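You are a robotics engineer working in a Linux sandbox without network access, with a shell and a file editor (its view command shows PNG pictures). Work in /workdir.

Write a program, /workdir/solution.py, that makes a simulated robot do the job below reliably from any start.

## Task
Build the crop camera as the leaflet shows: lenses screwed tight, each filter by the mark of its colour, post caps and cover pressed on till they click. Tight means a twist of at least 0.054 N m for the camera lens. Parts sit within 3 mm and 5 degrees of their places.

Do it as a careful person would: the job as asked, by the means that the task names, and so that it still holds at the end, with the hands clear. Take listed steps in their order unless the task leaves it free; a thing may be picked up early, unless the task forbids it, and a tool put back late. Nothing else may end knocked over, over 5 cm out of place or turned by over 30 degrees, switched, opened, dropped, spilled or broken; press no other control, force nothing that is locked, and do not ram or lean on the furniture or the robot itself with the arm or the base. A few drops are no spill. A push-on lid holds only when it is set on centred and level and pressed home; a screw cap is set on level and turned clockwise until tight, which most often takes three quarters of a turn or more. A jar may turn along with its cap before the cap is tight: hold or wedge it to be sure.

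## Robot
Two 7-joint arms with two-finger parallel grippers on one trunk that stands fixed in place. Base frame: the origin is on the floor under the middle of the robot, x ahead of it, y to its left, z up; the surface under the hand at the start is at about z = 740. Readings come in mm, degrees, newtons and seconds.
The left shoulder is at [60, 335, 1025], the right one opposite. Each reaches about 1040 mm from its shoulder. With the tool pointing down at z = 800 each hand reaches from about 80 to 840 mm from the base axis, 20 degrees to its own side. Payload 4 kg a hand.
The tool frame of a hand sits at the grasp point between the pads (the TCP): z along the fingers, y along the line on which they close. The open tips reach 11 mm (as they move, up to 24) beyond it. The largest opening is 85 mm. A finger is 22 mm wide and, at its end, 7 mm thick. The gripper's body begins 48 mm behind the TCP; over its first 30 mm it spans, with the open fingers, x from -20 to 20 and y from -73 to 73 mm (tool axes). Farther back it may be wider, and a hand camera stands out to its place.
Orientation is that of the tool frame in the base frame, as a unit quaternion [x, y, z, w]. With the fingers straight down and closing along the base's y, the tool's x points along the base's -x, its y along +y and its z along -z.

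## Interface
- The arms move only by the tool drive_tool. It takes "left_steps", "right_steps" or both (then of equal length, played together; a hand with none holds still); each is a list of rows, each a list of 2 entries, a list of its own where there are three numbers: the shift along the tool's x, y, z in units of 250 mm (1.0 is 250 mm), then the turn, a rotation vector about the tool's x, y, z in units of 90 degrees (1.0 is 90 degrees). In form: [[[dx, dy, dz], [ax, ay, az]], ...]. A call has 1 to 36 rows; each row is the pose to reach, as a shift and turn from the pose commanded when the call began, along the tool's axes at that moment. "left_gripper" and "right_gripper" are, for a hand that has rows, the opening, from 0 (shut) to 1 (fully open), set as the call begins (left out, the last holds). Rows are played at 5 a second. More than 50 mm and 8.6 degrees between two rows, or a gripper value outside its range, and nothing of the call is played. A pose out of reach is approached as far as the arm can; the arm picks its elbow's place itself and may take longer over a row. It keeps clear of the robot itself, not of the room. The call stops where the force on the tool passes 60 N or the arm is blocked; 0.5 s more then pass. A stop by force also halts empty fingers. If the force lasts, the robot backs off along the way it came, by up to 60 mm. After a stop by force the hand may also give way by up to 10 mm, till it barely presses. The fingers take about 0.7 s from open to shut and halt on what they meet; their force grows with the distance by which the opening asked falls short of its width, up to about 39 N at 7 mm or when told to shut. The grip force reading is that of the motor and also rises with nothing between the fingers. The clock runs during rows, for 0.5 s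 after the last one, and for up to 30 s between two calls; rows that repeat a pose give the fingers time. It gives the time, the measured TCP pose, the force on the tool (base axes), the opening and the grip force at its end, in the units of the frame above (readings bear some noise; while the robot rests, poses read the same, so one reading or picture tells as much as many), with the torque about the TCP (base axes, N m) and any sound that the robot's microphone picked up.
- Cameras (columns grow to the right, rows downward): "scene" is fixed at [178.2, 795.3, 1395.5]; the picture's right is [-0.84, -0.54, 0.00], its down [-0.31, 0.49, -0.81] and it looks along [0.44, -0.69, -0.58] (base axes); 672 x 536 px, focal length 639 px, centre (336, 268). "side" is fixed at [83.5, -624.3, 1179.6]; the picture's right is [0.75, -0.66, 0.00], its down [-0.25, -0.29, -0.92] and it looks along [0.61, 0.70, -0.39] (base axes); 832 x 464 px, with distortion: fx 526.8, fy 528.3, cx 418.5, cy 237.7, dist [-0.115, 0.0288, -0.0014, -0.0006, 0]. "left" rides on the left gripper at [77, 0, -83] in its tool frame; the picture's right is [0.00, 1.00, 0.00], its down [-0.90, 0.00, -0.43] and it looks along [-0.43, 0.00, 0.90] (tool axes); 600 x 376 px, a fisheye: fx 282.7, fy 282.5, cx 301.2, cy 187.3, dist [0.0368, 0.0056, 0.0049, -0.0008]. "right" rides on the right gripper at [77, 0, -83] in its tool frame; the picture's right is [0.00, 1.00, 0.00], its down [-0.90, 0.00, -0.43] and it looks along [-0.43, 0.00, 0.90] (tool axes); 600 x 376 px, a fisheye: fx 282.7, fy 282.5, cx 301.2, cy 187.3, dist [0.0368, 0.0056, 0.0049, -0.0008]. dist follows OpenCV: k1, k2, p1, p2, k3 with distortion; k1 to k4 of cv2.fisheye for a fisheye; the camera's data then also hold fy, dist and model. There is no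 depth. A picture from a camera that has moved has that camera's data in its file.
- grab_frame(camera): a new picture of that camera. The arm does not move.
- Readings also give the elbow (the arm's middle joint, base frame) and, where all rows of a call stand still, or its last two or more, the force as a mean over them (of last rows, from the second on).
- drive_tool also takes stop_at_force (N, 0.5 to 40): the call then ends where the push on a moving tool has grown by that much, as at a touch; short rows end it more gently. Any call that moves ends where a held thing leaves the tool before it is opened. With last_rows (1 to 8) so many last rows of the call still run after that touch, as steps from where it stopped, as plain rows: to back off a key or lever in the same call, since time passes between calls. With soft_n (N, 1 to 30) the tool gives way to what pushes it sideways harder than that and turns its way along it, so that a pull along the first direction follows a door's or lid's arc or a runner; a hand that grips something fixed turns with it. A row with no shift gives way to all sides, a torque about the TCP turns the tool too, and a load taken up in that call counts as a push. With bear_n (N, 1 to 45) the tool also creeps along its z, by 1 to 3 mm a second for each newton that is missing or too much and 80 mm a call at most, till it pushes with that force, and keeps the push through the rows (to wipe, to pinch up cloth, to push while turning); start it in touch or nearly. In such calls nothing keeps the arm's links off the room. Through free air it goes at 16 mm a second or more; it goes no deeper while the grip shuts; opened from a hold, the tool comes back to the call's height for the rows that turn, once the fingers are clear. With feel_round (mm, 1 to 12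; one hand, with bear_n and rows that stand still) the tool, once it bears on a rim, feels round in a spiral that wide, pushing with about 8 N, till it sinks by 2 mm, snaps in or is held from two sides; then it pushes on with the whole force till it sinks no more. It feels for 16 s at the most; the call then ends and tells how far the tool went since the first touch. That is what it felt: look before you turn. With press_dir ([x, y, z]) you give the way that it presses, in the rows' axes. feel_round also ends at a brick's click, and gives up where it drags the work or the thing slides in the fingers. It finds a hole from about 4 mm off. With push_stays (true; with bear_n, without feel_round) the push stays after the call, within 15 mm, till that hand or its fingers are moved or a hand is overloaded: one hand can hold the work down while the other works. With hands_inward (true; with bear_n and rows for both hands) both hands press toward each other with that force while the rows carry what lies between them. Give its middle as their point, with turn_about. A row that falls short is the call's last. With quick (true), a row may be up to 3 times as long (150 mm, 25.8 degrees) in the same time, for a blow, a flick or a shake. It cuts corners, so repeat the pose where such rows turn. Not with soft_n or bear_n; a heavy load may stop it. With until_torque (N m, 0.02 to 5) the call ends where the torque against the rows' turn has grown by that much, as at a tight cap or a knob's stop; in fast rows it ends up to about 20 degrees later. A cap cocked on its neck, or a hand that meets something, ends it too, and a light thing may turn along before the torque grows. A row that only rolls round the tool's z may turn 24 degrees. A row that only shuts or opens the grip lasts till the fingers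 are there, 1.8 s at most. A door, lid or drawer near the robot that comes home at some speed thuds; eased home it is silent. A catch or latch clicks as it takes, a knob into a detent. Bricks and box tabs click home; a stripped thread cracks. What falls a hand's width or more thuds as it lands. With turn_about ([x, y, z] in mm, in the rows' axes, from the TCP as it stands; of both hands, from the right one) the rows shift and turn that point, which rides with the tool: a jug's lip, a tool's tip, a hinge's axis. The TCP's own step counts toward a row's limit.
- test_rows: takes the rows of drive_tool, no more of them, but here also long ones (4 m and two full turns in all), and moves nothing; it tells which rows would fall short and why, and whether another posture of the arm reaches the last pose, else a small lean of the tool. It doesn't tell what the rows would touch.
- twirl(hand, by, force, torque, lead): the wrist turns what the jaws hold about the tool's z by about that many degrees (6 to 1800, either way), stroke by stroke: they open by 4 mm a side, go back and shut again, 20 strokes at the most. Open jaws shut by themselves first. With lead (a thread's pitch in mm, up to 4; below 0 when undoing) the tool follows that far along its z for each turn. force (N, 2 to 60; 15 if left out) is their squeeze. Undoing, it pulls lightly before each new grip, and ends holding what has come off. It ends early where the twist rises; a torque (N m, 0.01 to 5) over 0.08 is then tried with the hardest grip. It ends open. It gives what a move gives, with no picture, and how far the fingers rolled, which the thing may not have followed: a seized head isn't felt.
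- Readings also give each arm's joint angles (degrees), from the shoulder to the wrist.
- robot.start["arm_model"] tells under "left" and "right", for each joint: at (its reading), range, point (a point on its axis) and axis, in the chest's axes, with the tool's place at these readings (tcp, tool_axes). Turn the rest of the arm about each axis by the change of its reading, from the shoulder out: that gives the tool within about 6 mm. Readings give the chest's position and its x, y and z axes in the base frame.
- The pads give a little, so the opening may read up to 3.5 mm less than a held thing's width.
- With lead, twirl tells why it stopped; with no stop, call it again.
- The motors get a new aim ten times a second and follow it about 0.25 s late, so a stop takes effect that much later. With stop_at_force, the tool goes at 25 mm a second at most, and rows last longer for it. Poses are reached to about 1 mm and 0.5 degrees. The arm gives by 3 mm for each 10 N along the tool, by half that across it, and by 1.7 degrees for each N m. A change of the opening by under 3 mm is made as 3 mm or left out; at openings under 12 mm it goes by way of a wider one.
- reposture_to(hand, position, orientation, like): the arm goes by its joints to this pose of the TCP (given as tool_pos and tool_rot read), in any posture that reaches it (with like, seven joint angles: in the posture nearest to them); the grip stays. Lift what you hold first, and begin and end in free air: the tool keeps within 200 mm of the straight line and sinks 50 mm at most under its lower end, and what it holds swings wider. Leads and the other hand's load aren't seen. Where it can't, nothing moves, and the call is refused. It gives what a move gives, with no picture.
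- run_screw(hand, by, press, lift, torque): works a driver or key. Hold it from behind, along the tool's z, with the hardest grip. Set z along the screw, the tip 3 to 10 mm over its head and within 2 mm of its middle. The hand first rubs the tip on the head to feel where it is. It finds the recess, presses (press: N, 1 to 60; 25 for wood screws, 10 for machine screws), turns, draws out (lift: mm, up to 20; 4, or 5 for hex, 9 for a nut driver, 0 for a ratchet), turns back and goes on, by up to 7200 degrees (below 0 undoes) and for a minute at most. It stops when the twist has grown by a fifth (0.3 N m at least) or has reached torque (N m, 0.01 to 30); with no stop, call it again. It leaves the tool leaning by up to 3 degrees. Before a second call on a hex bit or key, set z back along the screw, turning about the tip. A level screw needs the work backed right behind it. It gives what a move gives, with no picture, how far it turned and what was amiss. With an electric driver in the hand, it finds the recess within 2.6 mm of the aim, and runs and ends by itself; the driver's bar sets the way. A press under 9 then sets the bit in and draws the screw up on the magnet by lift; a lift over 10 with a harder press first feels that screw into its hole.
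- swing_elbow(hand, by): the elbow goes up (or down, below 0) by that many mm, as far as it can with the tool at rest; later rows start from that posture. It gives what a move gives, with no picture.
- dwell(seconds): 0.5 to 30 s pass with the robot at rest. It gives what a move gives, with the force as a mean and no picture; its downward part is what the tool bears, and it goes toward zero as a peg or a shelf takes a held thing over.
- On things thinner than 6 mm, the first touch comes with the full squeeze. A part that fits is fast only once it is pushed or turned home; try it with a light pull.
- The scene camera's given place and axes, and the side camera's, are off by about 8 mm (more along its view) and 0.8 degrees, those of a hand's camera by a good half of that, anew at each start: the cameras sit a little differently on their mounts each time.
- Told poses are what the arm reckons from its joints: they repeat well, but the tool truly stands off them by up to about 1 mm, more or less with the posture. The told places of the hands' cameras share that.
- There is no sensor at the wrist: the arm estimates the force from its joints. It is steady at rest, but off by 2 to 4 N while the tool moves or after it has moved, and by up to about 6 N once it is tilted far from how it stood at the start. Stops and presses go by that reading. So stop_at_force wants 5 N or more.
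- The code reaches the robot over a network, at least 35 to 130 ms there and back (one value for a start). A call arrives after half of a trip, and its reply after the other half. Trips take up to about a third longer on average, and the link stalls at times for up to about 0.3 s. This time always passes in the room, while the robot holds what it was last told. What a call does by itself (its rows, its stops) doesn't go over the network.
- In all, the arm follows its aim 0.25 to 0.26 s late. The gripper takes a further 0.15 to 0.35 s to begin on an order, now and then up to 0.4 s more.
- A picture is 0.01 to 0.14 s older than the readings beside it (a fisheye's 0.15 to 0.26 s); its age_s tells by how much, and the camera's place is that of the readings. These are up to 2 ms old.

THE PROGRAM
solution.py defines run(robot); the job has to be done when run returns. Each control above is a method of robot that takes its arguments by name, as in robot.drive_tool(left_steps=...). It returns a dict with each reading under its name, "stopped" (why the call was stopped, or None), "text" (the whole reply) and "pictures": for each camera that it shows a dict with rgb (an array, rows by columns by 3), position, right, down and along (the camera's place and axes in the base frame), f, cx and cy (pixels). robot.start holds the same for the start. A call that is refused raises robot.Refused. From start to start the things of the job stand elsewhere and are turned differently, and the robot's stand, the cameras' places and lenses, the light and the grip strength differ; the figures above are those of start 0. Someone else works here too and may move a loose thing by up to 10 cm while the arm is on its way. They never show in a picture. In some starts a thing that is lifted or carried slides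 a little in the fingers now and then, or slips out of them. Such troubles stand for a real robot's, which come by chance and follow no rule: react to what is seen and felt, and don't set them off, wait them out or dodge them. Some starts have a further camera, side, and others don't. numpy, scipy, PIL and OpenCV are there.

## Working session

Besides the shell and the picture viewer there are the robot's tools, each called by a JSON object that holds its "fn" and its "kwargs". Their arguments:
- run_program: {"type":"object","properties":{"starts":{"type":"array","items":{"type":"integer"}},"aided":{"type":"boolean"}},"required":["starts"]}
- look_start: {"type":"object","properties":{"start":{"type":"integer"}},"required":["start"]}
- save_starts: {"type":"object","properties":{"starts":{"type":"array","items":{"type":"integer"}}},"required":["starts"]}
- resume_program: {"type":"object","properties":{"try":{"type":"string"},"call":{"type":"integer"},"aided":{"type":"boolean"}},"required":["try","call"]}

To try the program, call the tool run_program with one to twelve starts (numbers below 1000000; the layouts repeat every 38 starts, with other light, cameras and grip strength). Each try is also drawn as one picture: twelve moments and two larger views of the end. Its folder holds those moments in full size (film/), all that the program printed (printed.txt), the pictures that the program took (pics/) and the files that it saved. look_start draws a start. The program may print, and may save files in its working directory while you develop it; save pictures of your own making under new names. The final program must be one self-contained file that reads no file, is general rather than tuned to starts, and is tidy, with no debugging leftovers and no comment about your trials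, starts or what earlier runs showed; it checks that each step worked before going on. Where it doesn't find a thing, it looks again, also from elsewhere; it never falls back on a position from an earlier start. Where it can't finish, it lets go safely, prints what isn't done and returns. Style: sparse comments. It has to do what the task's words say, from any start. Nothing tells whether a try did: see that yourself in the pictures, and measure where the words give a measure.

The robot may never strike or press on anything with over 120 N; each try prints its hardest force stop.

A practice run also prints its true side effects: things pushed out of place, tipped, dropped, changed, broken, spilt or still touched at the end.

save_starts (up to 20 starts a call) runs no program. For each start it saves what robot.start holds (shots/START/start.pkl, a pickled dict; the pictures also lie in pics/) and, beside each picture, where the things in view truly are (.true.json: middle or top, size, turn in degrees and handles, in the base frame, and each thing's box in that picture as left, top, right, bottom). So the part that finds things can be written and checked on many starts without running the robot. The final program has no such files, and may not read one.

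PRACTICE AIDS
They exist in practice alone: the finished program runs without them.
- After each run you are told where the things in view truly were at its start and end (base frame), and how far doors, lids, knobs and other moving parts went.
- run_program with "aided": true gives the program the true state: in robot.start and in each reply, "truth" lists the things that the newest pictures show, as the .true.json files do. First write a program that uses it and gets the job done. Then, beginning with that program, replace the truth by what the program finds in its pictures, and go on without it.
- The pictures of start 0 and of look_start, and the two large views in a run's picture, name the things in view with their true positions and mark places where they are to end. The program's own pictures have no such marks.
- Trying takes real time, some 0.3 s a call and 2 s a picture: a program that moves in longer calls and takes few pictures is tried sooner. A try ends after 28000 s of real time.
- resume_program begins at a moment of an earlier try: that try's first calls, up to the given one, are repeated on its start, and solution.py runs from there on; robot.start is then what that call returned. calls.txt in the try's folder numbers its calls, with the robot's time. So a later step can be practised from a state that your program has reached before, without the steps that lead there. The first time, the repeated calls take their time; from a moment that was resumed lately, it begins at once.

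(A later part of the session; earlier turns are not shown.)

```bash
cd /workdir && cat src/c_find.py
```

```text
# ---------------------------------------------------------------- finding things

Peak = namedtuple("Peak", "place yaw score")


class Chart:
    """A level grid on which pictures are laid out as seen from above."""

    def __init__(self, low, high, cell):
        self.cell = cell
        self.grid = np.dstack(np.meshgrid(*(np.arange(a, b, cell) for a, b in zip(low, high)), indexing="ij"))

    def layers(self, views, hidden, tint, height):
        """For each view: +1 where it shows the tint, -1 where another, 0 where it cannot tell."""
        points = np.dstack([self.grid, np.full(self.grid.shape[:2], height)])
        for view in views:
            labels = sample(view.labels_without(hidden), view.pixels(points))
            steepness = (view.pose[2, 3] - height) / norm(points - spot(view.pose))
            seen = (labels != UNSEEN) & (steepness > 0.42)
            yield np.float32(np.where(labels & tint, 1, -1) * seen), steepness ** 4 * seen

    def blend(self, views, hidden, tint, height):
        signs, weights = np.array(list(self.layers(views, hidden, tint, height))).swapaxes(0, 1)
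        return np.float32((signs * weights).sum(0) / (weights.sum(0) + 1e-3))

    def stencil(self, patches, yaw):
        """A filter made of rectangles or discs (length, width, offset, weight), each lying on the last."""
        reach = int(max(np.hypot(p[0] / 2, p[1] / 2 + abs(p[2])) for p in patches) / self.cell) + 1
        steps = np.arange(-reach, reach + 1) * self.cell
        u, v = np.moveaxis(np.dstack(np.meshgrid(steps, steps, indexing="ij")) @ turn(Z * yaw)[:2, :2], 2, 0)
        zones = np.zeros(u.shape, int)
        for zone, (length, width, offset, _) in enumerate(patches, 1):
            inside = (abs(u) < length / 2) & (abs(v - offset) < width / 2) if width else np.hypot(u, v) < length / 2
            zones[inside] = zone
        return np.float32(sum(p[3] * (zones == k) / (zones == k).sum() for k, p in enumerate(patches, 1)))

    def peaks(self, layers, patches, yaws, allowed, least, spacing, most):
        """The best matches of a stencil."""
        best, best_yaw = np.full(self.grid.shape[:2], -9.0), np.zeros(self.grid.shape[:2])
        for layer, yaw in product(layers, yaws):
            score = cv2.filter2D(layer, -1, self.stencil(patches, yaw), borderType=cv2.BORDER_CONSTANT)
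            best_yaw[score > best] = yaw
            best = np.maximum(best, score)
        best[~allowed(self.grid)] = -9
        found = []
        while best.max() > least and len(found) < most:
            cell = np.unravel_index(best.argmax(), best.shape)
            found.append(Peak(self.grid[cell], best_yaw[cell], best[cell]))
            best[norm(self.grid - self.grid[cell]) < spacing] = -9
        return found


BENCH_AREA = ((150, -750), (1120, 750))


def nearest_views(views, thing, count):
    """The views that show a thing most fully and from nearest by."""
    def merit(view):
        return view.share_seen(thing) ** 2 / norm(thing.position - spot(view.pose))
    return [view for view in sorted(views, key=merit, reverse=True)[:count] if merit(view) > 0] or views[:1]


def best_of(guesses, views, slack, others, reach, bias=lambda thing: 0):
    fits = [refine(guess, views, slack, others, reach) for guess in guesses]
    return max(fits, key=lambda thing: thing.quality + bias(thing))


def table_top(views):
    """A test for whether places lie on the table."""
    chart = Chart(*BENCH_AREA, 8)
    blue = cv2.morphologyEx(np.uint8(chart.blend(views, (), BLUE, TABLE) > 0.5), cv2.MORPH_OPEN, np.ones((5, 5)))
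    corners = cv2.convexHull(np.float32(chart.grid[blue > 0]))[:, 0]
    inward = unit(np.roll(corners, -1, 0) - corners)[:, ::-1] * [-1, 1]
    return lambda places: (places @ inward.T - (corners * inward).sum(1)).min(-1) > 25


def find_leaflet(views):
    chart = Chart(*BENCH_AREA, 6)
    patches = ((480, 150, 35, -0.6), (420, 110, 55, 1))
    ahead = lambda places: (places[..., 0] > 450) & (places[..., 0] < 980) & (abs(places[..., 1]) < 550)
    peaks = chart.peaks([chart.blend(views, (), ANY & ~BLUE & ~WOOD, TABLE + 3)], patches, range(-135, -44, 3),
                        ahead, 1.0, 60, 1)
    for place, yaw, _ in peaks:
        guess = Thing(LEAFLET, shift(place, TABLE + 2) @ turn(Z * yaw) @ turn(X * LEAN))
        return refine(guess, views, (12, 12, 0.5, 1, 1, 3), reach=10)


def find_long(shape, views, others, allowed, area=BENCH_AREA):
    """The best match for one of the big things, or None."""
    chart = Chart(*area, 3)
    hidden = [t for t in others if t.shape not in (JIG, TRAY) and (t.shape.tint & shape.tint or t.shape is LEAFLET)]
    patches = [(shape.length + 24, shape.width + 24, 0, -0.5), (shape.length, shape.width, 0, 1)]
    if shape is JIG:
        patches.append((196, 50, 0, -0.3))
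    if shape is TRAY:
        hidden += [t for t in others if t.shape in (JIG, BOARD, MOUNT)]
    layer = chart.blend(views, hidden, shape.tint, TABLE + (40 if shape is COVER else 7))
    found = []
    for place, yaw, _ in chart.peaks([layer], patches, range(0, 180, 5), allowed, 0.55, 70, 3):
        guess = resting(shape, place, turn(Z * yaw))
        chosen = nearest_views(views, guess, 3)
        if shape in (BOARD, MOUNT):
            found.append(settle_long(guess.moved(shift(Z * 5)), chosen, others))
        else:
            guesses = [guess] + [Thing(shape, guess.pose @ turn(Z * 90))] * (shape is TRAY)
            found.append(best_of(guesses, chosen, (8, 8, 0.3, 0.1, 0.1, 4), others, 9))
    least = 0.2 if shape is JIG else 0.3
    return max((t for t in found if t.quality > least), key=lambda t: t.quality, default=None)


def settle_long(guess, views, others):
    """Fits a board or mount that may lie propped on something, and finds the board's marked side."""
    level = at(guess.position, turn(Z * heading(guess.pose[:, 0])))
    guesses = [guess.pose] + [level @ turn(X * roll) for roll in (-28, 0, 28)]
    fits = [refine(Thing(guess.shape, pose), views, (8, 8, 6, 15, 5, 4), others, 8, level[:3, :3]) for pose in guesses]
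    best = flat_or_propped(max(fits, key=lambda thing: thing.quality), views, others)
    if best.shape is BOARD:
        turned = Thing(BOARD, best.pose @ turn(Z * 180), best.quality)
        best = max(best, turned, key=lambda board: read_marks(board, views)[1:].sum())
    return best


def flat_or_propped(found, views, others):
    """A board or mount is taken to lie flat, unless it fits clearly better as it was found."""
    under = floors(found.hull[:, :2], others)
    flat = resting(found.shape, found.position[:2], turn(Z * heading(found.pose[:, 0])), np.median(under))
    flat = refine(flat, views, (4, 4, 0.3, 0.2, 0.1, 2), others, 4, flat.pose[:3, :3])
    if flat.quality > found.quality - 0.1 * (np.ptp(under) < 2):
        return flat
    return found.moved(shift(Z * max(TABLE - found.hull[:, 2].min(), 0)))


def read_marks(board, views):
    """How much of each band colour (rows) shows at each of the board's marks (columns)."""
    patch = np.array([[(port + x, y, 1) for x in range(-6, 7, 2) for y in (-19, -18, -17)] for port in PORTS])
    labels = np.hstack([sample(view.labels, view.pixels(apply(board.pose, patch))) for view in views])
    tints = [tint | WOOD * (tint == YELLOW) for tint in BANDS.values()]
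    return np.array([((labels & tint) > 0).mean(1) for tint in tints])


def floors(places, things):
    """The height of whatever lies at each of the places."""
    tops = np.full(len(places), TABLE)
    for thing in (t for t in things if t.shape in (JIG, TRAY, RACK, BOARD, BACK, MOUNT)):
        local = inverse(thing.pose)
        depths = thing.shape.entries(apply(local, np.r_[places[0], 5000]), apply(local, lifted(places, TABLE)))
        tops = np.maximum(tops, TABLE - depths.min(1))
    return tops


def coverage(thing, views):
    """The share of a small part that shows its colour."""
    points = apply(thing.pose, 0.8 * thing.shape.hull)
    labels = np.hstack([sample(view.labels, view.pixels(points)) for view in views])
    return ((labels & thing.shape.solids[0].tint) > 0).sum() / max((labels != UNSEEN).sum(), len(points) / 2)


def right_end_up(thing, views):
    """The cap or filter, turned over if the end that shows is not the one supposed. The open end is dark inside."""
    if thing.shape is LENS:
        return thing
    facing, view = max(((unit(spot(view.pose) - thing.position) @ thing.pose[:3, 2] * view.share_seen(thing), view)
                        for view in views), key=lambda pair: abs(pair[0]))
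    circle = rim(rod(2, 0, 0, ANY), 0.5)[0]
    inner, outer = (np.median(sample(view.rgb, view.pixels(apply(
        thing.pose, lifted(circle * radius, np.copysign(thing.shape.top, facing)))), True).mean(1))
        for radius in ((1, 5) if thing.shape is CAP else (8.2, 11)))
    wrong = abs(facing) > 0.4 and (inner < 0.7 * outer) == (facing > 0)
    return Thing(thing.shape, thing.pose @ turn(X * 180 * wrong), thing.quality)


def refine_small(thing, views, others, reach=4):
    """Fits a small part, keeping it as level as it is."""
    lean = abs(wrap(4 * angle(thing.pose[:3, 2], Z))) / 4
    give = 0.3 if lean < 2 else 5
    found = refine(thing, views, (5, 5, give / 5 + 0.2, give, give, 20), others, reach)
    found.quality *= min(1, coverage(found, views) / 0.7) ** 2
    return found


def settle_small(shape, place, views, others):
    """Fits a small round part that may stand, lie, or lean on something."""
    around = rim(rod(2 * shape.radius, 0, 0, ANY), 4.0)[0]
    floor, *steps = floors(np.vstack([place, place + around]), others)
    lying = [turn(Z * yaw) @ turn(Y * 90) for yaw in range(0, 360 if shape is LENS else 180, 30)]
    stances = [(attitude, 0.05 * (shape is not LENS)) for attitude in lying]
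    stances += [(np.eye(4), 0.05 * (shape is LENS))] + [(turn(X * 180), 0.08)] * (shape is LENS)
    if max(steps) > floor + 3:
        uphill = unit(np.r_[around[steps > floor + 3].mean(0), 0])
        stances += [(turn(np.cross(uphill, Z) * 16) @ attitude, doubt + 0.05) for attitude, doubt in stances
                    if not 0.01 < abs(attitude[:3, 2] @ uphill) < 0.6]
    fits = [(refine_small(resting(shape, place, attitude, floor), views, others, 5), doubt) for attitude, doubt in stances]
    finalists = sorted(fits, key=lambda pair: pair[1] - pair[0].quality)[:3]
    best, _ = max(((refine_small(thing, views, others), doubt) for thing, doubt in finalists),
                  key=lambda pair: pair[0].quality - pair[1])
    return right_end_up(best, views)


def find_small(shape, views, others, allowed, count, area=BENCH_AREA):
    """Up to count parts of one of the small kinds, the surest first."""
    found = []
    for rack in (t for t in others if t.shape is RACK and shape is LENS):
        for hole in RACK_HOLES:
            guess = Thing(LENS, rack.pose @ shift(hole, 0, 4.5))
            chosen = nearest_views(views, guess, 2)
            if coverage(guess, chosen) > 0.55 and all(norm(t.position - guess.position) > 12 for t in others if t.shape is LENS):
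                found.append(refine_small(guess, chosen, others, 2))
    chart = Chart(*area, 2)
    hidden = [t for t in others + found if t.shape not in (JIG, TRAY) and (t.shape is not RACK or shape is LENS)]
    layers = [np.maximum(layer, 0) for layer, _ in chart.layers(views, hidden, shape.tint, TABLE + 9)]
    patches = ((shape.width + 22, 0, 0, -0.6), (shape.width + 12, 0, 0, 0), (shape.width, 0, 0, 1))
    for place, _, _ in chart.peaks(layers, patches, [0], allowed, 0.3, 22, count + 4):
        chosen = nearest_views(views, resting(shape, place, np.eye(4)), 2)
        thing = settle_small(shape, middle_of(shape, place, chosen, hidden), chosen, others)
        if all(norm(thing.position - other.position) > 13 for other in found + [t for t in others if t.shape.round]):
            found.append(thing)
    return sorted((thing for thing in found if thing.quality > 0.25), key=lambda thing: -thing.quality)[:count]


def middle_of(shape, place, views, hidden):
    """The middle of the patch of a small part's colour about a place."""
    chart = Chart(place - 24, place + 24, 1)
    weight = np.maximum(chart.blend(views, hidden, shape.tint, TABLE + 9), 0) + 1e-6
    for _ in range(3):
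        near = weight * (norm(chart.grid - place) < shape.radius + 2)
        place = np.average(chart.grid.reshape(-1, 2), 0, near.ravel())
    return place


def find_fallen(shape, views, others, point):
    """A part that has come to rest near the point at any height and slant, as on top of the work; or None."""
    chart = Chart(point[:2] - 120, point[:2] + 120, 2)
    hidden = [t for t in others if t.shape.round and t.shape.tint & shape.tint]
    if shape.round:
        patches, yaws = ((shape.width + 14, 0, 0, -0.5), (shape.width, 0, 0, 1)), [0]
        attitudes = [turn(Z * yaw) @ turn(Y * tilt) for tilt, count in ((0, 1), (40, 6), (90, 8), (140, 6), (180, 1))
                     for yaw in np.arange(count) * 360 / count]
    else:
        patches, yaws = ((shape.length + 24, shape.width + 24, 0, -0.5), (shape.length, shape.width, 0, 1)), range(0, 180, 5)
        attitudes = [turn(Y * pitch) @ turn(X * roll) for pitch in (-9, 0, 9) for roll in (-40, -20, 0, 20, 40)]
    peaks = []
    for height in TABLE + np.arange(14, 70, 7):
        layer = np.mean([np.maximum(layer, 0) for layer, _ in chart.layers(views, hidden, shape.tint, height)], 0)
        peaks += [(peak, height) for peak in chart.peaks([layer], patches, yaws, lambda grid: grid[..., 0] > 0, 0.25, 14, 3)]
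    starts = []
    for peak, height in sorted(peaks, key=lambda pair: -pair[0].score):
        start = shift(peak.place, height) @ turn(Z * peak.yaw)
        if all(norm(spot(start) - spot(other)) > 14 for other in starts):
            starts.append(start)
    best = None
    for start in starts[:4]:
        slack = (5, 5, 5, 15, 15, 15) if shape.round else (8, 8, 8, 12, 6, 4)
        found = best_of([Thing(shape, start @ attitude) for attitude in attitudes], views, slack, others, 6)
        found = remeasure(found, views, others)
        if found.quality > (best.quality if best else 0.25):
            best = found
    return best


def remeasure(thing, views, others):
    """A thing's pose from new pictures, starting from where it was."""
    shape = thing.shape
    if shape.round:
        kept = refine_small(thing, views, others)
        if kept.quality > 0.5 and kept.pose[2, 2] > 0.99:
            return right_end_up(kept, views)
        fresh = settle_small(shape, kept.position[:2], views, others)
        return fresh if fresh.quality > kept.quality - 0.03 * (kept.pose[2, 2] < 0.99) else kept
    if shape in (BOARD, MOUNT):
        return flat_or_propped(refine(thing, views, (4, 4, 3, 6, 2, 2), others, 5, thing.pose[:3, :3]), views, others)
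    return refine(thing, views, (4, 4, 0.5, 0.2, 0.2, 2), others, 5, thing.pose[:3, :3])


def evidence(thing, view, others):
    """How well a picture bears out that a thing is where it is thought to be."""
    quality = fit([thing], [view], np.ones(6), others, 2.5).quality
    return quality * min(1, coverage(thing, [view]) / 0.6) ** 2 if thing.shape.round else quality


def find_load(guess, view, others):
    """Where a held part is; it may have slid down or swung between the pads."""
    axes, pads = view.tool[:3, :3], view.tool @ shift(Z * 18)
    if guess.shape.round:
        best = refine(guess, [view], (0.7, 0.3, 0.5, 0.2, 0.3, 0.2), others, 3, axes)
        slid = best_of([guess.moved(shift(Z * -drop)) for drop in (0, 4, 8)], [view], (0.3, 0.3, 3, 0.2, 0.2, 0.2), others, 3)
        plain = guess.position[2] - slid.position[2] > 2.5 and slid.quality > max(best.quality, 0.3)
        return slid if plain else best
    askew = misfit(guess.shape, inverse(view.tool) @ guess.pose) > 4
    slack = np.array([2, 0.3, 1, 2 if askew else 0.3, 4, 1])
    best = refine(guess, [view], slack, others, 3, axes)
    if best.quality < 0.45:
        slides = [shift(axes @ (X * x)) for x in (-6, 6)] + [shift(Z * -6)]
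        for motion in slides + [pads @ turn(Y * swung) @ inverse(pads) for swung in (6, -6, 14, -14, 28, -28)]:
            other = refine(guess.moved(motion), [view], 2 * slack, others, 4, axes)
            best = other if other.quality > max(best.quality + 0.1, 0.45) else best
    return best


def on_jig(pose):
    """The pose, made level and brought to the height of the jig's plate."""
    return shift(spot(pose)[:2], TABLE - JIG.bottom) @ turn(Z * heading(pose[:, 0]))


def camera_offset(views, jig):
    """How a camera really sits on its mount, and where the jig is, from several views of the jig."""
    sightings = []
    for view in views:
        group = [jig, Thing(BACK, jig.pose)]
        result = fit(group, [view], (6, 6, 6, 0.5, 0.5, 1), reach=8)
        spread = np.linalg.inv(result.information + np.diag([1e-3] * 6 + [10]))[:6, :6] + np.diag([0.5] * 3 + [0.01] * 3)
        if result.quality > 0.35 and result.count > 40:
            sightings.append((view.told, inverse(view.pose) @ result.motion @ jig.pose,
                              np.linalg.inv(np.linalg.cholesky(spread))))
    if len(sightings) < 2:
        raise Trouble("the jig is not seen well enough")

    def unpack(x):
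        return shift(x[:3]) @ turn(x[3:6]), on_jig(at(jig.position + (*x[6:8], 0), turn(Z * x[8]) @ jig.pose))

    def misfit(x):
        offset, pose = unpack(x)
        seen = [(told @ offset @ sighting, scale) for told, sighting, scale in sightings]
        errors = [scale @ np.r_[spot(one) - spot(pose), turn_of(one @ inverse(pose))] for one, scale in seen]
        return np.r_[np.ravel(errors), x[:3] / 5, x[3:6] / 0.5]

    offset, pose = unpack(least_squares(misfit, np.zeros(9), loss="soft_l1").x)
    return offset, Thing(JIG, pose)
```

```bash
cd /workdir && cat src/d_arm.py src/e_plan.py
```

```text
# ---------------------------------------------------------------- room and arms

@lru_cache(None)
def pad_points(opening):
    gap, tip = opening / 2, fingertip(opening)
    points = [(x, gap + y, tip - back) for x in np.linspace(-11, 11, 7) for y in (0, 3.5, 7) for back in (0,)]
    points += [(x, gap + y, tip - back) for x in (-11, 11) for y in (0, 7) for back in range(4, 40, 4)]
    points += [(x, gap + 11 + back / 7, tip - back) for x in (-8, -3, 3, 8) for back in range(8, 44, 6)]
    return np.vstack([np.array(points) * (1, side, 1) for side in (-1, 1)])


@lru_cache(None)
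def body_points(opening):
    points = []
    for block in finger_blocks(opening)[4:]:
        for face in np.split(block, 2):
            for a, b in zip(face, np.roll(face, 1, 0)):
                line = np.linspace(a, b, int(norm(a - b) / 12) + 1, endpoint=False)
                points += [line, line * (0, 1, 1)]
    for z in range(-90, -380, -25):
        points.append(lifted(rim(rod(90 if z > -160 else 130, 0, 0, ANY), 45.0)[0], z))
    points.append(apply(CAMERA, np.array(list(product(range(-24, 25, 12), range(-24, 25, 12), (3, -35))))))
    return np.unique(np.vstack(points).round(), axis=0)


@lru_cache(None)
def hand_corners(width, opening):
    points = np.vstack([pad_points(width), pad_points(opening)]), body_points(opening)
    return [cloud[ConvexHull(cloud).vertices] for cloud in points]


def clears_table(poses, width, opening):
    pads, body = ((poses[:, 2, :3] @ corners.T).min(1) + poses[:, 2, 3] for corners in hand_corners(width, opening))
    return (pads > TABLE + 0.7) & (body > TABLE + 4)


class Terrain:
    """How high things stand at each place. The finger pads may touch the thing named as skip."""

    CORNER, SIZE = np.array([50, -800]), (1200, 1600)

    def __init__(self, things, skip=None, floor=TABLE):
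        self.bare = np.full(self.SIZE, floor, np.float32)
        self.add(self.bare, [thing for thing in things if thing is not skip])
        self.whole = self.add(self.bare.copy(), [thing for thing in things if thing is skip])
        self.widened = {}

    def cells(self, points):
        cells = np.clip(np.round(points[..., :2] - self.CORNER).astype(int), 0, np.array(self.SIZE) - 1)
        return cells[..., 0], cells[..., 1]

    def add(self, heights, things):
        for thing in things:
            cloud = apply(thing.pose, thing.shape.cloud)
            np.maximum.at(heights, self.cells(cloud), np.float32(cloud[:, 2]))
        return heights

    def headroom(self, poses, points, margin, whole=True):
        """For each pose, the least height of the points over whatever stands within margin of them."""
        if (margin, whole) not in self.widened:
            form = cv2.getStructuringElement(cv2.MORPH_ELLIPSE if 1 < margin < 5 else cv2.MORPH_RECT, (2 * margin + 1,) * 2)
            self.widened[margin, whole] = cv2.dilate(self.whole if whole else self.bare, form)
        placed = apply(poses, points)
        return (placed[..., 2] - self.widened[margin, whole][self.cells(placed)]).min(-1)

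    def crowding(self, poses, width, opening):
        """A cost for each pose of a hand that opens from width to opening: inf where it would touch."""
        pads = np.vstack([pad_points(width), pad_points(opening)])
        room = self.headroom(poses, pads, 1, False)
        cost = np.where(room > 0.7, 1.5 * np.maximum(2 - room, 0), np.inf)
        free = poses[room > 0.7]
        body = self.headroom(free, body_points(opening), 7)
        cost[room > 0.7] += (1.5 * (self.headroom(free, pads, 2, False) < 0.7)
                             + 1.0 * (self.headroom(free, pads, 4, False) < 0.7)
                             + np.where(body > 4, np.maximum(14 - body, 0) / 5, np.inf))
        return cost


def yaw_of(poses):
    x, z = poses[..., :3, 0], poses[..., :3, 2]
    return heading(-x - x[..., 2:] * (z - Z) / (1 - z[..., 2:]))


class Arm:
    REACH = 732

    def __init__(self, robot, side):
        self.robot, self.side = robot, side
        self.sign = 1 if side == "left" else -1
        self.shoulder = np.array(robot.start["chest position"]) + (60, 335 * self.sign, 0)
        self.offset = np.eye(4)
        self.load = self.width = None
        self.clicked = False
        self.read(robot.start)
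        self.aim = self.pose

    def read(self, reply):
        self.pose = shift(reply[self.side + "_tool_pos"])
        self.pose[:3, :3] = Rotation.from_quat(reply[self.side + "_tool_rot"]).as_matrix()
        self.opening = reply[self.side + "_opening"]
        self.force = np.array(reply[self.side + "_force"])
        self.joints = reply[self.side + "_joint angles"]
        self.elbow = reply[self.side + "_elbow"]

    def call(self, name, **arguments):
        try:
            reply = getattr(self.robot, name)(**arguments)
        except self.robot.Refused as refusal:
            raise Trouble(str(refusal))
        self.read(reply)
        self.clicked |= any(sound in reply["text"] for sound in ("snap", "click"))
        return reply

    def look(self):
        picture = self.robot.grab_frame(camera=self.side)["pictures"][self.side]
        return View(picture, self.pose, self.opening, self.offset)

    # reach

    def wrist(self, poses):
        return spot(poses) - 310 * poses[..., :3, 2] - self.shoulder

    def twist(self, poses):
        """The hand's yaw, counted from the middle of the last joint's range."""
        return wrap(yaw_of(poses) - heading(self.wrist(poses)) - 180)

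    def strain(self, poses):
        """A cost for each pose: inf where the arm cannot take it, or only with the wrist nearly straight."""
        wrist, pointing = self.wrist(poses), poses[..., :3, 2]
        span = norm(wrist)
        crook = np.arccos(np.clip((span ** 2 - 78000) / (630 * span), -1, 1))
        dip = np.arcsin(wrist[..., 2] / span) - crook
        forearm = unit(wrist * (1, 1, 0)) * np.cos(dip)[..., None] + Z * np.sin(dip)[..., None]
        bend = angle(wrist, pointing) - np.degrees(crook)
        inward = -self.sign * wrist[..., 1]
        fine = ((span < self.REACH) & (span > 330) & (angle(forearm, pointing) < 108) & (bend > 15)
                & (abs(self.twist(poses)) < 160) & (wrist[..., 0] > np.clip(inward, 100, 215)) & (inward < 620))
        return np.where(fine, np.maximum(span - 705, 0) ** 2 / 500 + np.maximum(inward - 335, 0) / 200
                        + np.maximum(30 - bend, 0) / 10, np.inf)

    def drawn_in(self, pose):
        """The pose, moved toward the shoulder as far as the reach calls for."""
        wrist = self.wrist(pose)
        excess = norm(wrist[:2]) - np.sqrt(max(self.REACH ** 2 - wrist[2] ** 2, 0))
        return shift(-unit(wrist[:2]) * max(excess, 0), 0) @ pose

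    def leaning(self, pose, pivot):
        """The pose, tipped about a point toward the shoulder as far as the reach calls for."""
        axis = np.cross(Z, unit((self.shoulder - pivot) * (1, 1, 0)))
        poses = shift(pivot) @ np.array([turn(axis * lean) for lean in np.arange(0, 25, 0.5)]) @ shift(-pivot) @ pose
        return poses[np.append(norm(self.wrist(poses[:-1]) + Z * 10) < self.REACH, True).argmax()]

    def overlook(self, point, height, twist, terrain):
        """A pose from which the camera sees the point clear of the fingers."""
        attitude = down(heading(point - self.shoulder) + 180 + twist, 14)
        sight = (attitude @ CAMERA @ turn(X * 12))[:3, 2]
        pose = self.drawn_in(self.leaning(at(point + sight * height / sight[2] - spot(attitude @ CAMERA), attitude), point))
        return self.drawn_in(shift(Z * self.lift(pose[None], terrain, 85)) @ pose)

    def upright(self, tip, twist, opening):
        """The most upright pose within reach that has the fingertips at tip."""
        return self.leaning(at(tip + Z * fingertip(opening), down(heading(self.shoulder - tip) + twist)), tip)

    def lift(self, poses, terrain, opening):
        """How far each pose must be raised for the hand and its load to be well clear of everything."""
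        gaps = {round(self.opening), round(self.opening if opening is None else opening)}
        points = [outline(gap) for gap in gaps for outline in (pad_points, body_points)]
        points = np.vstack(points + ([self.load.hull] if self.load else []))
        floor = apply(poses, points)[..., 2].min(1) - TABLE
        return np.maximum(14 - terrain.headroom(poses, points, 20), 30 - floor).clip(0)

    # moving

    def play(self, rows, end, options):
        """Returns whether a stop that was asked for ended the rows."""
        reply = self.call("drive_tool", **{self.side + "_steps": rows}, **options)
        if not reply["stopped"] and "out of reach" not in reply["text"]:
            self.aim = end
            return False
        self.aim = self.pose
        if "as was asked" not in reply["text"]:
            raise Trouble(f"{self.side} arm: {reply['stopped'] or 'out of reach'}")
        return True

    def drive(self, poses, opening=None, **options):
        poses = np.array(poses)
        if opening is not None:
            options[self.side + "_gripper"] = float(np.clip(opening / 85, 0, 1))
        while len(poses):
            steps = inverse(self.aim) @ poses[:36]
            turns = Rotation.from_matrix(steps[:, :3, :3]).as_rotvec(degrees=True)
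            count = np.append(norm(turns) > 155, True).argmax()
            if self.play(np.stack([spot(steps) / 250, turns / 90], 1)[:count].tolist(), poses[count - 1], options):
                return True
            poses = poses[count:]
        return False

    def line(self, goals, step=45.0, degrees=8.3):
        poses = [self.aim]
        for goal in goals:
            start = poses[-1]
            way, spin = spot(goal) - spot(start), turn_of(goal @ inverse(start))
            count = int(max(norm(way) / step, norm(spin) / degrees)) + 1
            poses += [at(spot(start) + way * k / count, turn(spin * k / count) @ start) for k in range(1, count + 1)]
        return poses[1:]

    def move(self, goal, step=30.0, opening=None, rest=0):
        self.drive(self.line([goal], step) + [goal] * rest, opening)

    def grip(self, opening):
        self.drive([self.aim], opening)

    def creep(self, goal, force=6.0, step=3.0):
        """Goes straight to the goal unless it meets something. Returns how far it fell short."""
        start, way = self.aim, unit(spot(goal) - spot(self.aim))
        if self.drive(self.line([goal], step), stop_at_force=force):
            self.aim = at(spot(start) + way * ((spot(self.pose) - spot(start)) @ way), goal)
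        return (spot(goal) - spot(self.pose)) @ way

    def feel(self, radius, force):
        """Bears down and feels round for the hole. Returns whether the load sank in or is held from two sides."""
        reply = self.call("drive_tool", **{self.side + "_steps": [[[0, 0, 0], [0, 0, 0]]] * 3},
                          bear_n=force, feel_round=radius, press_dir=(-self.aim[2, :3]).tolist())
        self.aim = at(spot(self.pose), self.aim)
        return "it sank" in reply["text"]

    def travel(self, goal, terrain, opening=None):
        """Goes to the goal over whatever stands in the way, keeping the last joint within its range."""
        ends = np.array([self.aim, goal])
        twists = self.twist(ends)
        if abs(twists[0]) > 120 and twists[0] * self.joints[6] * self.sign > 0:
            twists[0] -= 360 * np.sign(twists[0])
        yaws = twists + heading(self.wrist(ends)) + 180
        leans = np.array([turn_of(swing(-Z, pose[:3, 2])) for pose in ends])
        count = int(max(norm(spot(goal) - spot(self.aim)) / 40,
                        np.hypot(yaws[1] - yaws[0], norm(leans[1] - leans[0])) / 7.7)) + 1
        between = lambda pair: np.linspace(*pair, count + 1)
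        path = np.array([at(position, turn(lean) @ down(yaw))
                         for position, lean, yaw in zip(between(spot(ends)), between(leans), between(yaws))])
        lift = self.lift(path, terrain, opening)
        heights = np.pad(path[:, 2, 3] + lift, 1, mode="edge")
        path[:, 2, 3] = np.maximum.reduce([heights[1:-1], heights[:-2] - 12, heights[2:] - 12])
        stations = [self.drawn_in(pose) for pose in path[bool(lift[0] < 1):-1 if lift[-1] < 1 else None]]
        self.drive(self.line(stations + [goal]) + [goal] * 2, opening)
        error = self.pose @ inverse(goal)
        if norm(spot(self.pose) - spot(goal)) > 2 or norm(turn_of(error)) > 0.8:
            self.aim = self.pose
            self.move(goal, rest=2)
        else:
            self.aim = at(spot(goal) + 0.25 * (spot(self.pose) - spot(goal)), turn(turn_of(error) / 2) @ goal)

    def spin(self, degrees, sink=0.0):
        """Turns clockwise about the tool's own axis while going sink along it."""
        shares = np.linspace(0, 1, int(abs(degrees) / 23) + 2)[1:]
        rows = [[[0, 0, sink * share / 250], [0, 0, degrees * share / 90]] for share in shares]
        self.play(rows, self.aim @ shift(Z * sink) @ turn(Z * degrees), {})


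# ---------------------------------------------------------------- planning

Grasp = namedtuple("Grasp", "cost arm pose width opening")
Hold = namedtuple("Hold", "frame contact width cost yaws rolls")
Goals = namedtuple("Goals", "poses costs seated")

# How far above its seat a part first meets what it goes onto.
LEAD = {BOARD: 21, MOUNT: 19, CAP: 8, LENS: 3, COVER: 42, **{shape: 9 for shape in FILTERS.values()}}
PITCHES = (0, 8, -8, 15, -15, 22, -22, 30, -30, 35, -35, 40, -40, 50, 55, 60)


def opening_for(width):
    return min(85, round(width) + (10 if width < 40 else 18))


def way_out(poses):
    """Upward, but never along the line on which the fingers close."""
    closing = poses[..., :3, 1]
    return unit(Z - closing * closing[..., 2:])


def raised(poses, height):
    return at(spot(poses) + way_out(poses) * height, poses)


def holds(part):
    """Where the pads can take a part; in each frame, y is the line on which they close."""
    shape, axis = part.shape, part.pose[:3, 2]

    def frame(position, along):
        across = unit(np.cross(Z, along))
        pose = shift(position)
        pose[:3, :3] = np.c_[along, across, np.cross(along, across)]
        return pose

    def patch(xs, zs, width):
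        return np.array([(x, y, z) for y in (-width / 2, width / 2) for x in xs for z in zs], float)

    if shape.round:
        body = shape.solids[0]
        middle = apply(part.pose, Z * (body.top + body.bottom) / 2)
        line = np.linspace(-1, 1, 7) * ((body.top - body.bottom) / 2 - 1.5)
        if abs(axis[2]) > 0.7:
            upright = at(middle, swing(Z, axis * np.sign(axis[2])))
            return [Hold(upright, patch([0], line, 0), shape.width, 0, range(0, 360, 15), [0])]
        ends = frame(part.position, unit(np.cross(axis, Z)))
        return [Hold(frame(middle, axis), patch(line, [0], 0), shape.width, 0, (0, 180), (0, 8, -8, 16, -16)),
                Hold(ends, patch((-3, 0, 3), (0, 2, 4), 0), shape.top - shape.bottom, 2, (0, 180), [0])]
    stations, height, levels = {
        BOARD: ([0], 5, (-3, -1, 1, 3)),
        MOUNT: ([25, -25, 38, -38, 55, -55, 75, -75], 0, (-3, -1, 1, 3)),
        COVER: ([0, 25, -25, 50, -50, 75, -75], 8, (-6, 0, 6, 12))}[shape]
    own = float(np.degrees(np.arcsin(part.pose[2, 1])))
    rolls = sorted({0, -own, *(sign * roll - own for roll in (6, 12, 18, 24) for sign in (1, -1))})
    found = [Hold(part.pose @ shift(x, 0, height), patch((-6, 0, 6), levels, shape.width), shape.width,
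                  abs(x) / 40, (0, 180), rolls) for x in stations]
    return found + [Hold(part.pose @ shift(0, y, 6) @ turn(Z * 90), patch((-2, 2), (-2, 0, 2), 18), 18, 5, (0, 180), [0])
                    for y in (-18.5, 18.5) if shape is BOARD]


def misfit(shape, held):
    """How far a part, held at this pose in the tool frame, is from lying flat between the pads."""
    return abs(90 - angle(held[:3, 2], Y)) if shape.round else 90 - abs(90 - angle(held[:3, 1], Y))


def squared(shape, held, limit=9):
    """The pose in the tool frame once the pads have centred the part and, if it is nearly so, flattened it."""
    error = misfit(shape, held)
    if error < limit:
        axis = held[:3, 2 if shape.round else 1]
        flat = axis * (1, 0, 1) if shape.round else Y * np.sign(axis[1])
        pivot = shift(0, 0, 18)
        held = pivot @ swing(axis, flat) @ inverse(pivot) @ held
    return shift(0, -held[1, 3], 0) @ held if error < limit or shape.round else held


def stance(poses):
    """0: upright, 1: lying, 2: upside down."""
    return np.digitize(angle(poses[..., :3, 2], Z), (45, 135))


def seat_goals(shape, seat):
    turns = range(0, 360, 10) if shape.round else (0,) if shape is BOARD else (0, 180)
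    return Goals(np.array([seat @ turn(Z * yaw) for yaw in turns]), np.zeros(len(turns)), True)


def table_goals(part, terrain, on_table, arms):
    """Free places where a part may be put down for a fresh grip; the nearer to upright, the better."""
    shape = part.shape
    attitudes = [(np.eye(4), 0), (turn(Z * 15), 0), (part.pose, 9 if shape.round else 2)]
    attitudes += [(turn(Y * 90) @ turn(Z * roll), 0) for roll in range(0, 360, 15) if shape.round]
    stances = np.array([resting(shape, (0, 0), turn(Z * yaw) @ attitude).pose
                        for attitude, _ in attitudes for yaw in range(0, 360, 30)])
    stance_costs = (np.repeat([cost for _, cost in attitudes], 12) + 11 * stance(stances)
                    + 25 * part.handled * (stance(stances) >= stance(part.pose)))
    places = np.array(list(product(range(340, 700, 30), range(-420, 421, 30))), float)
    places = places[on_table(places + (0, shape.radius)) & on_table(places - (shape.radius, 0))
                    & on_table(places - (0, shape.radius))]
    favourite = (550, np.clip(part.position[1], -120, 120)) if shape.round else (470, 0)
    poses, costs = [], []
    for place in sorted(places, key=lambda place: norm((place - favourite) * (1, 0.7))):
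        moved = shift(place, 0) @ stances
        if any(norm(place - spot(other[0])[:2]) < 45 for other in poses) or terrain.headroom(
                moved[0], np.zeros((1, 3)), 32, False) < -shape.bottom - 1:
            continue
        cost = stance_costs + len(costs) / 4 + later_strain(moved, arms)
        free = np.isfinite(cost) & (terrain.headroom(moved, shape.hull, 32, False) > -1)
        if free.any():
            poses.append(moved[free])
            costs.append(cost[free])
        if len(poses) == 8:
            break
    if not poses:
        raise Trouble("no free place on the table")
    return Goals(np.vstack(poses), np.hstack(costs), False)


def later_strain(stances, arms):
    """A lying part will have to be taken aslant, from its top end."""
    slanted = np.array([down(yaw, 40) for yaw in heading(stances[:, :3, 2])])
    poses = at(spot(stances) - 18 * slanted[:, :3, 2], slanted)
    return np.where(abs(stances[:, 2, 2]) < 0.7, np.min([arm.strain(poses) for arm in arms], 0), 0)


def choose_goal(arm, shape, held, width, goals, terrain, start, limit=np.inf, leeway=0.0):
    """The cheapest of the goals for a part held so: its cost and the part's pose there."""
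    best = np.inf, None
    if goals.seated and misfit(shape, held) > 9:
        return best
    width = round(width)
    opening = width + (6 if width < 40 else 12)
    tools = shift(Z * leeway) @ goals.poses @ inverse(held)
    tilt = angle(tools[:, :3, 2], -Z)
    costs = goals.costs + (tilt / 33) ** 2
    fine = np.flatnonzero((tilt < 80) & (costs < limit))
    fine = fine[clears_table(tools[fine], width, opening)]
    hover = shift(Z * (LEAD[shape] + 22 if goals.seated else 20)) @ tools[fine]
    costs[fine] += arm.strain(tools[fine]) + arm.strain(hover) + abs(arm.twist(hover) - arm.twist(start)) / 200
    fine = fine[costs[fine].argsort()]
    for batch in np.array_split(fine, len(fine) // 40 + 1):
        if not len(batch) or costs[batch[0]] >= min(best[0], limit):
            break
        totals = costs[batch] + terrain.crowding(tools[batch], width, opening)
        if totals.min() < best[0]:
            best = totals.min(), goals.poses[batch[totals.argmin()]]
    return best


def choose_grasp(arms, part, goals, terrain, preference):
    """The best way to take a part so that it can also be brought to one of the goals."""
    options = []
    for number, hold in enumerate(holds(part)):
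        width = round(hold.width)
        tip, opening = fingertip(width), opening_for(width)
        keys = list(product(hold.yaws, PITCHES, hold.rolls))
        attitudes = hold.frame @ np.array([down(*key) for key in keys])
        slips = np.array([(x, 0, tip - depth) for x in (0, 3, -3, 6, -6) for depth in (0, 1.5, 3, 4.5, 6, 7.5, 10)])
        poses = (attitudes[:, None] @ np.array([shift(-slip) for slip in slips])).reshape(-1, 4, 4)
        contact = apply(inverse(poses) @ hold.frame, hold.contact)
        grip = np.clip(np.minimum(11 - abs(contact[..., 0]), tip - contact[..., 2]) / 3, 0, 1)
        grip = grip.reshape(len(poses), 2, -1).mean(2).min(1)
        askew = np.degrees(np.arccos(np.minimum(abs(poses[:, :3, 1] @ hold.frame[:3, 1]), 1))) * (not part.shape.round)
        tilt = angle(poses[:, :3, 2], -Z)
        base = (hold.cost + np.where(grip > 0.3, 6 * (1 - grip), np.inf) + tilt / 35 + (tilt / 45) ** 2
                + np.degrees(np.arcsin(abs(poses[:, 2, 1]))) / 10 + askew / 3 + np.tile(abs(slips[:, 0]), len(keys)) / 12)
        strains = [arm.strain(poses) + arm.strain(raised(poses, 50)) + preference(arm, poses) for arm in arms]
        fine = np.isfinite(base + np.min(strains, 0)) & clears_table(poses, width, opening)
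        base[~fine] = np.inf
        base[fine] += terrain.crowding(poses[fine], width, opening)
        fine &= np.isfinite(base)
        base[fine] += terrain.crowding(raised(poses[fine], 12), opening, opening)
        for arm, strain in zip(arms, strains):
            for k in np.flatnonzero(np.isfinite(base + strain)):
                alike = keys[k // len(slips)][len(hold.yaws) > 2:]
                options.append((Grasp(base[k] + strain[k], arm, poses[k], width, opening),
                                (arm, number, alike, k % len(slips))))
    best, tried = Grasp(np.inf, *[None] * 4), set()
    for grasp, kind in sorted(options, key=lambda option: option[0].cost):
        limit = best.cost - grasp.cost - 0.5
        if goals.costs.min() > limit or len(tried) > 1200:
            break
        if kind not in tried:
            tried.add(kind)
            held = squared(part.shape, inverse(grasp.pose) @ part.pose)
            cost, _ = choose_goal(grasp.arm, part.shape, held, grasp.width, goals, terrain, grasp.pose, limit)
            best = grasp._replace(cost=grasp.cost + cost) if cost < limit else best
    return best
```

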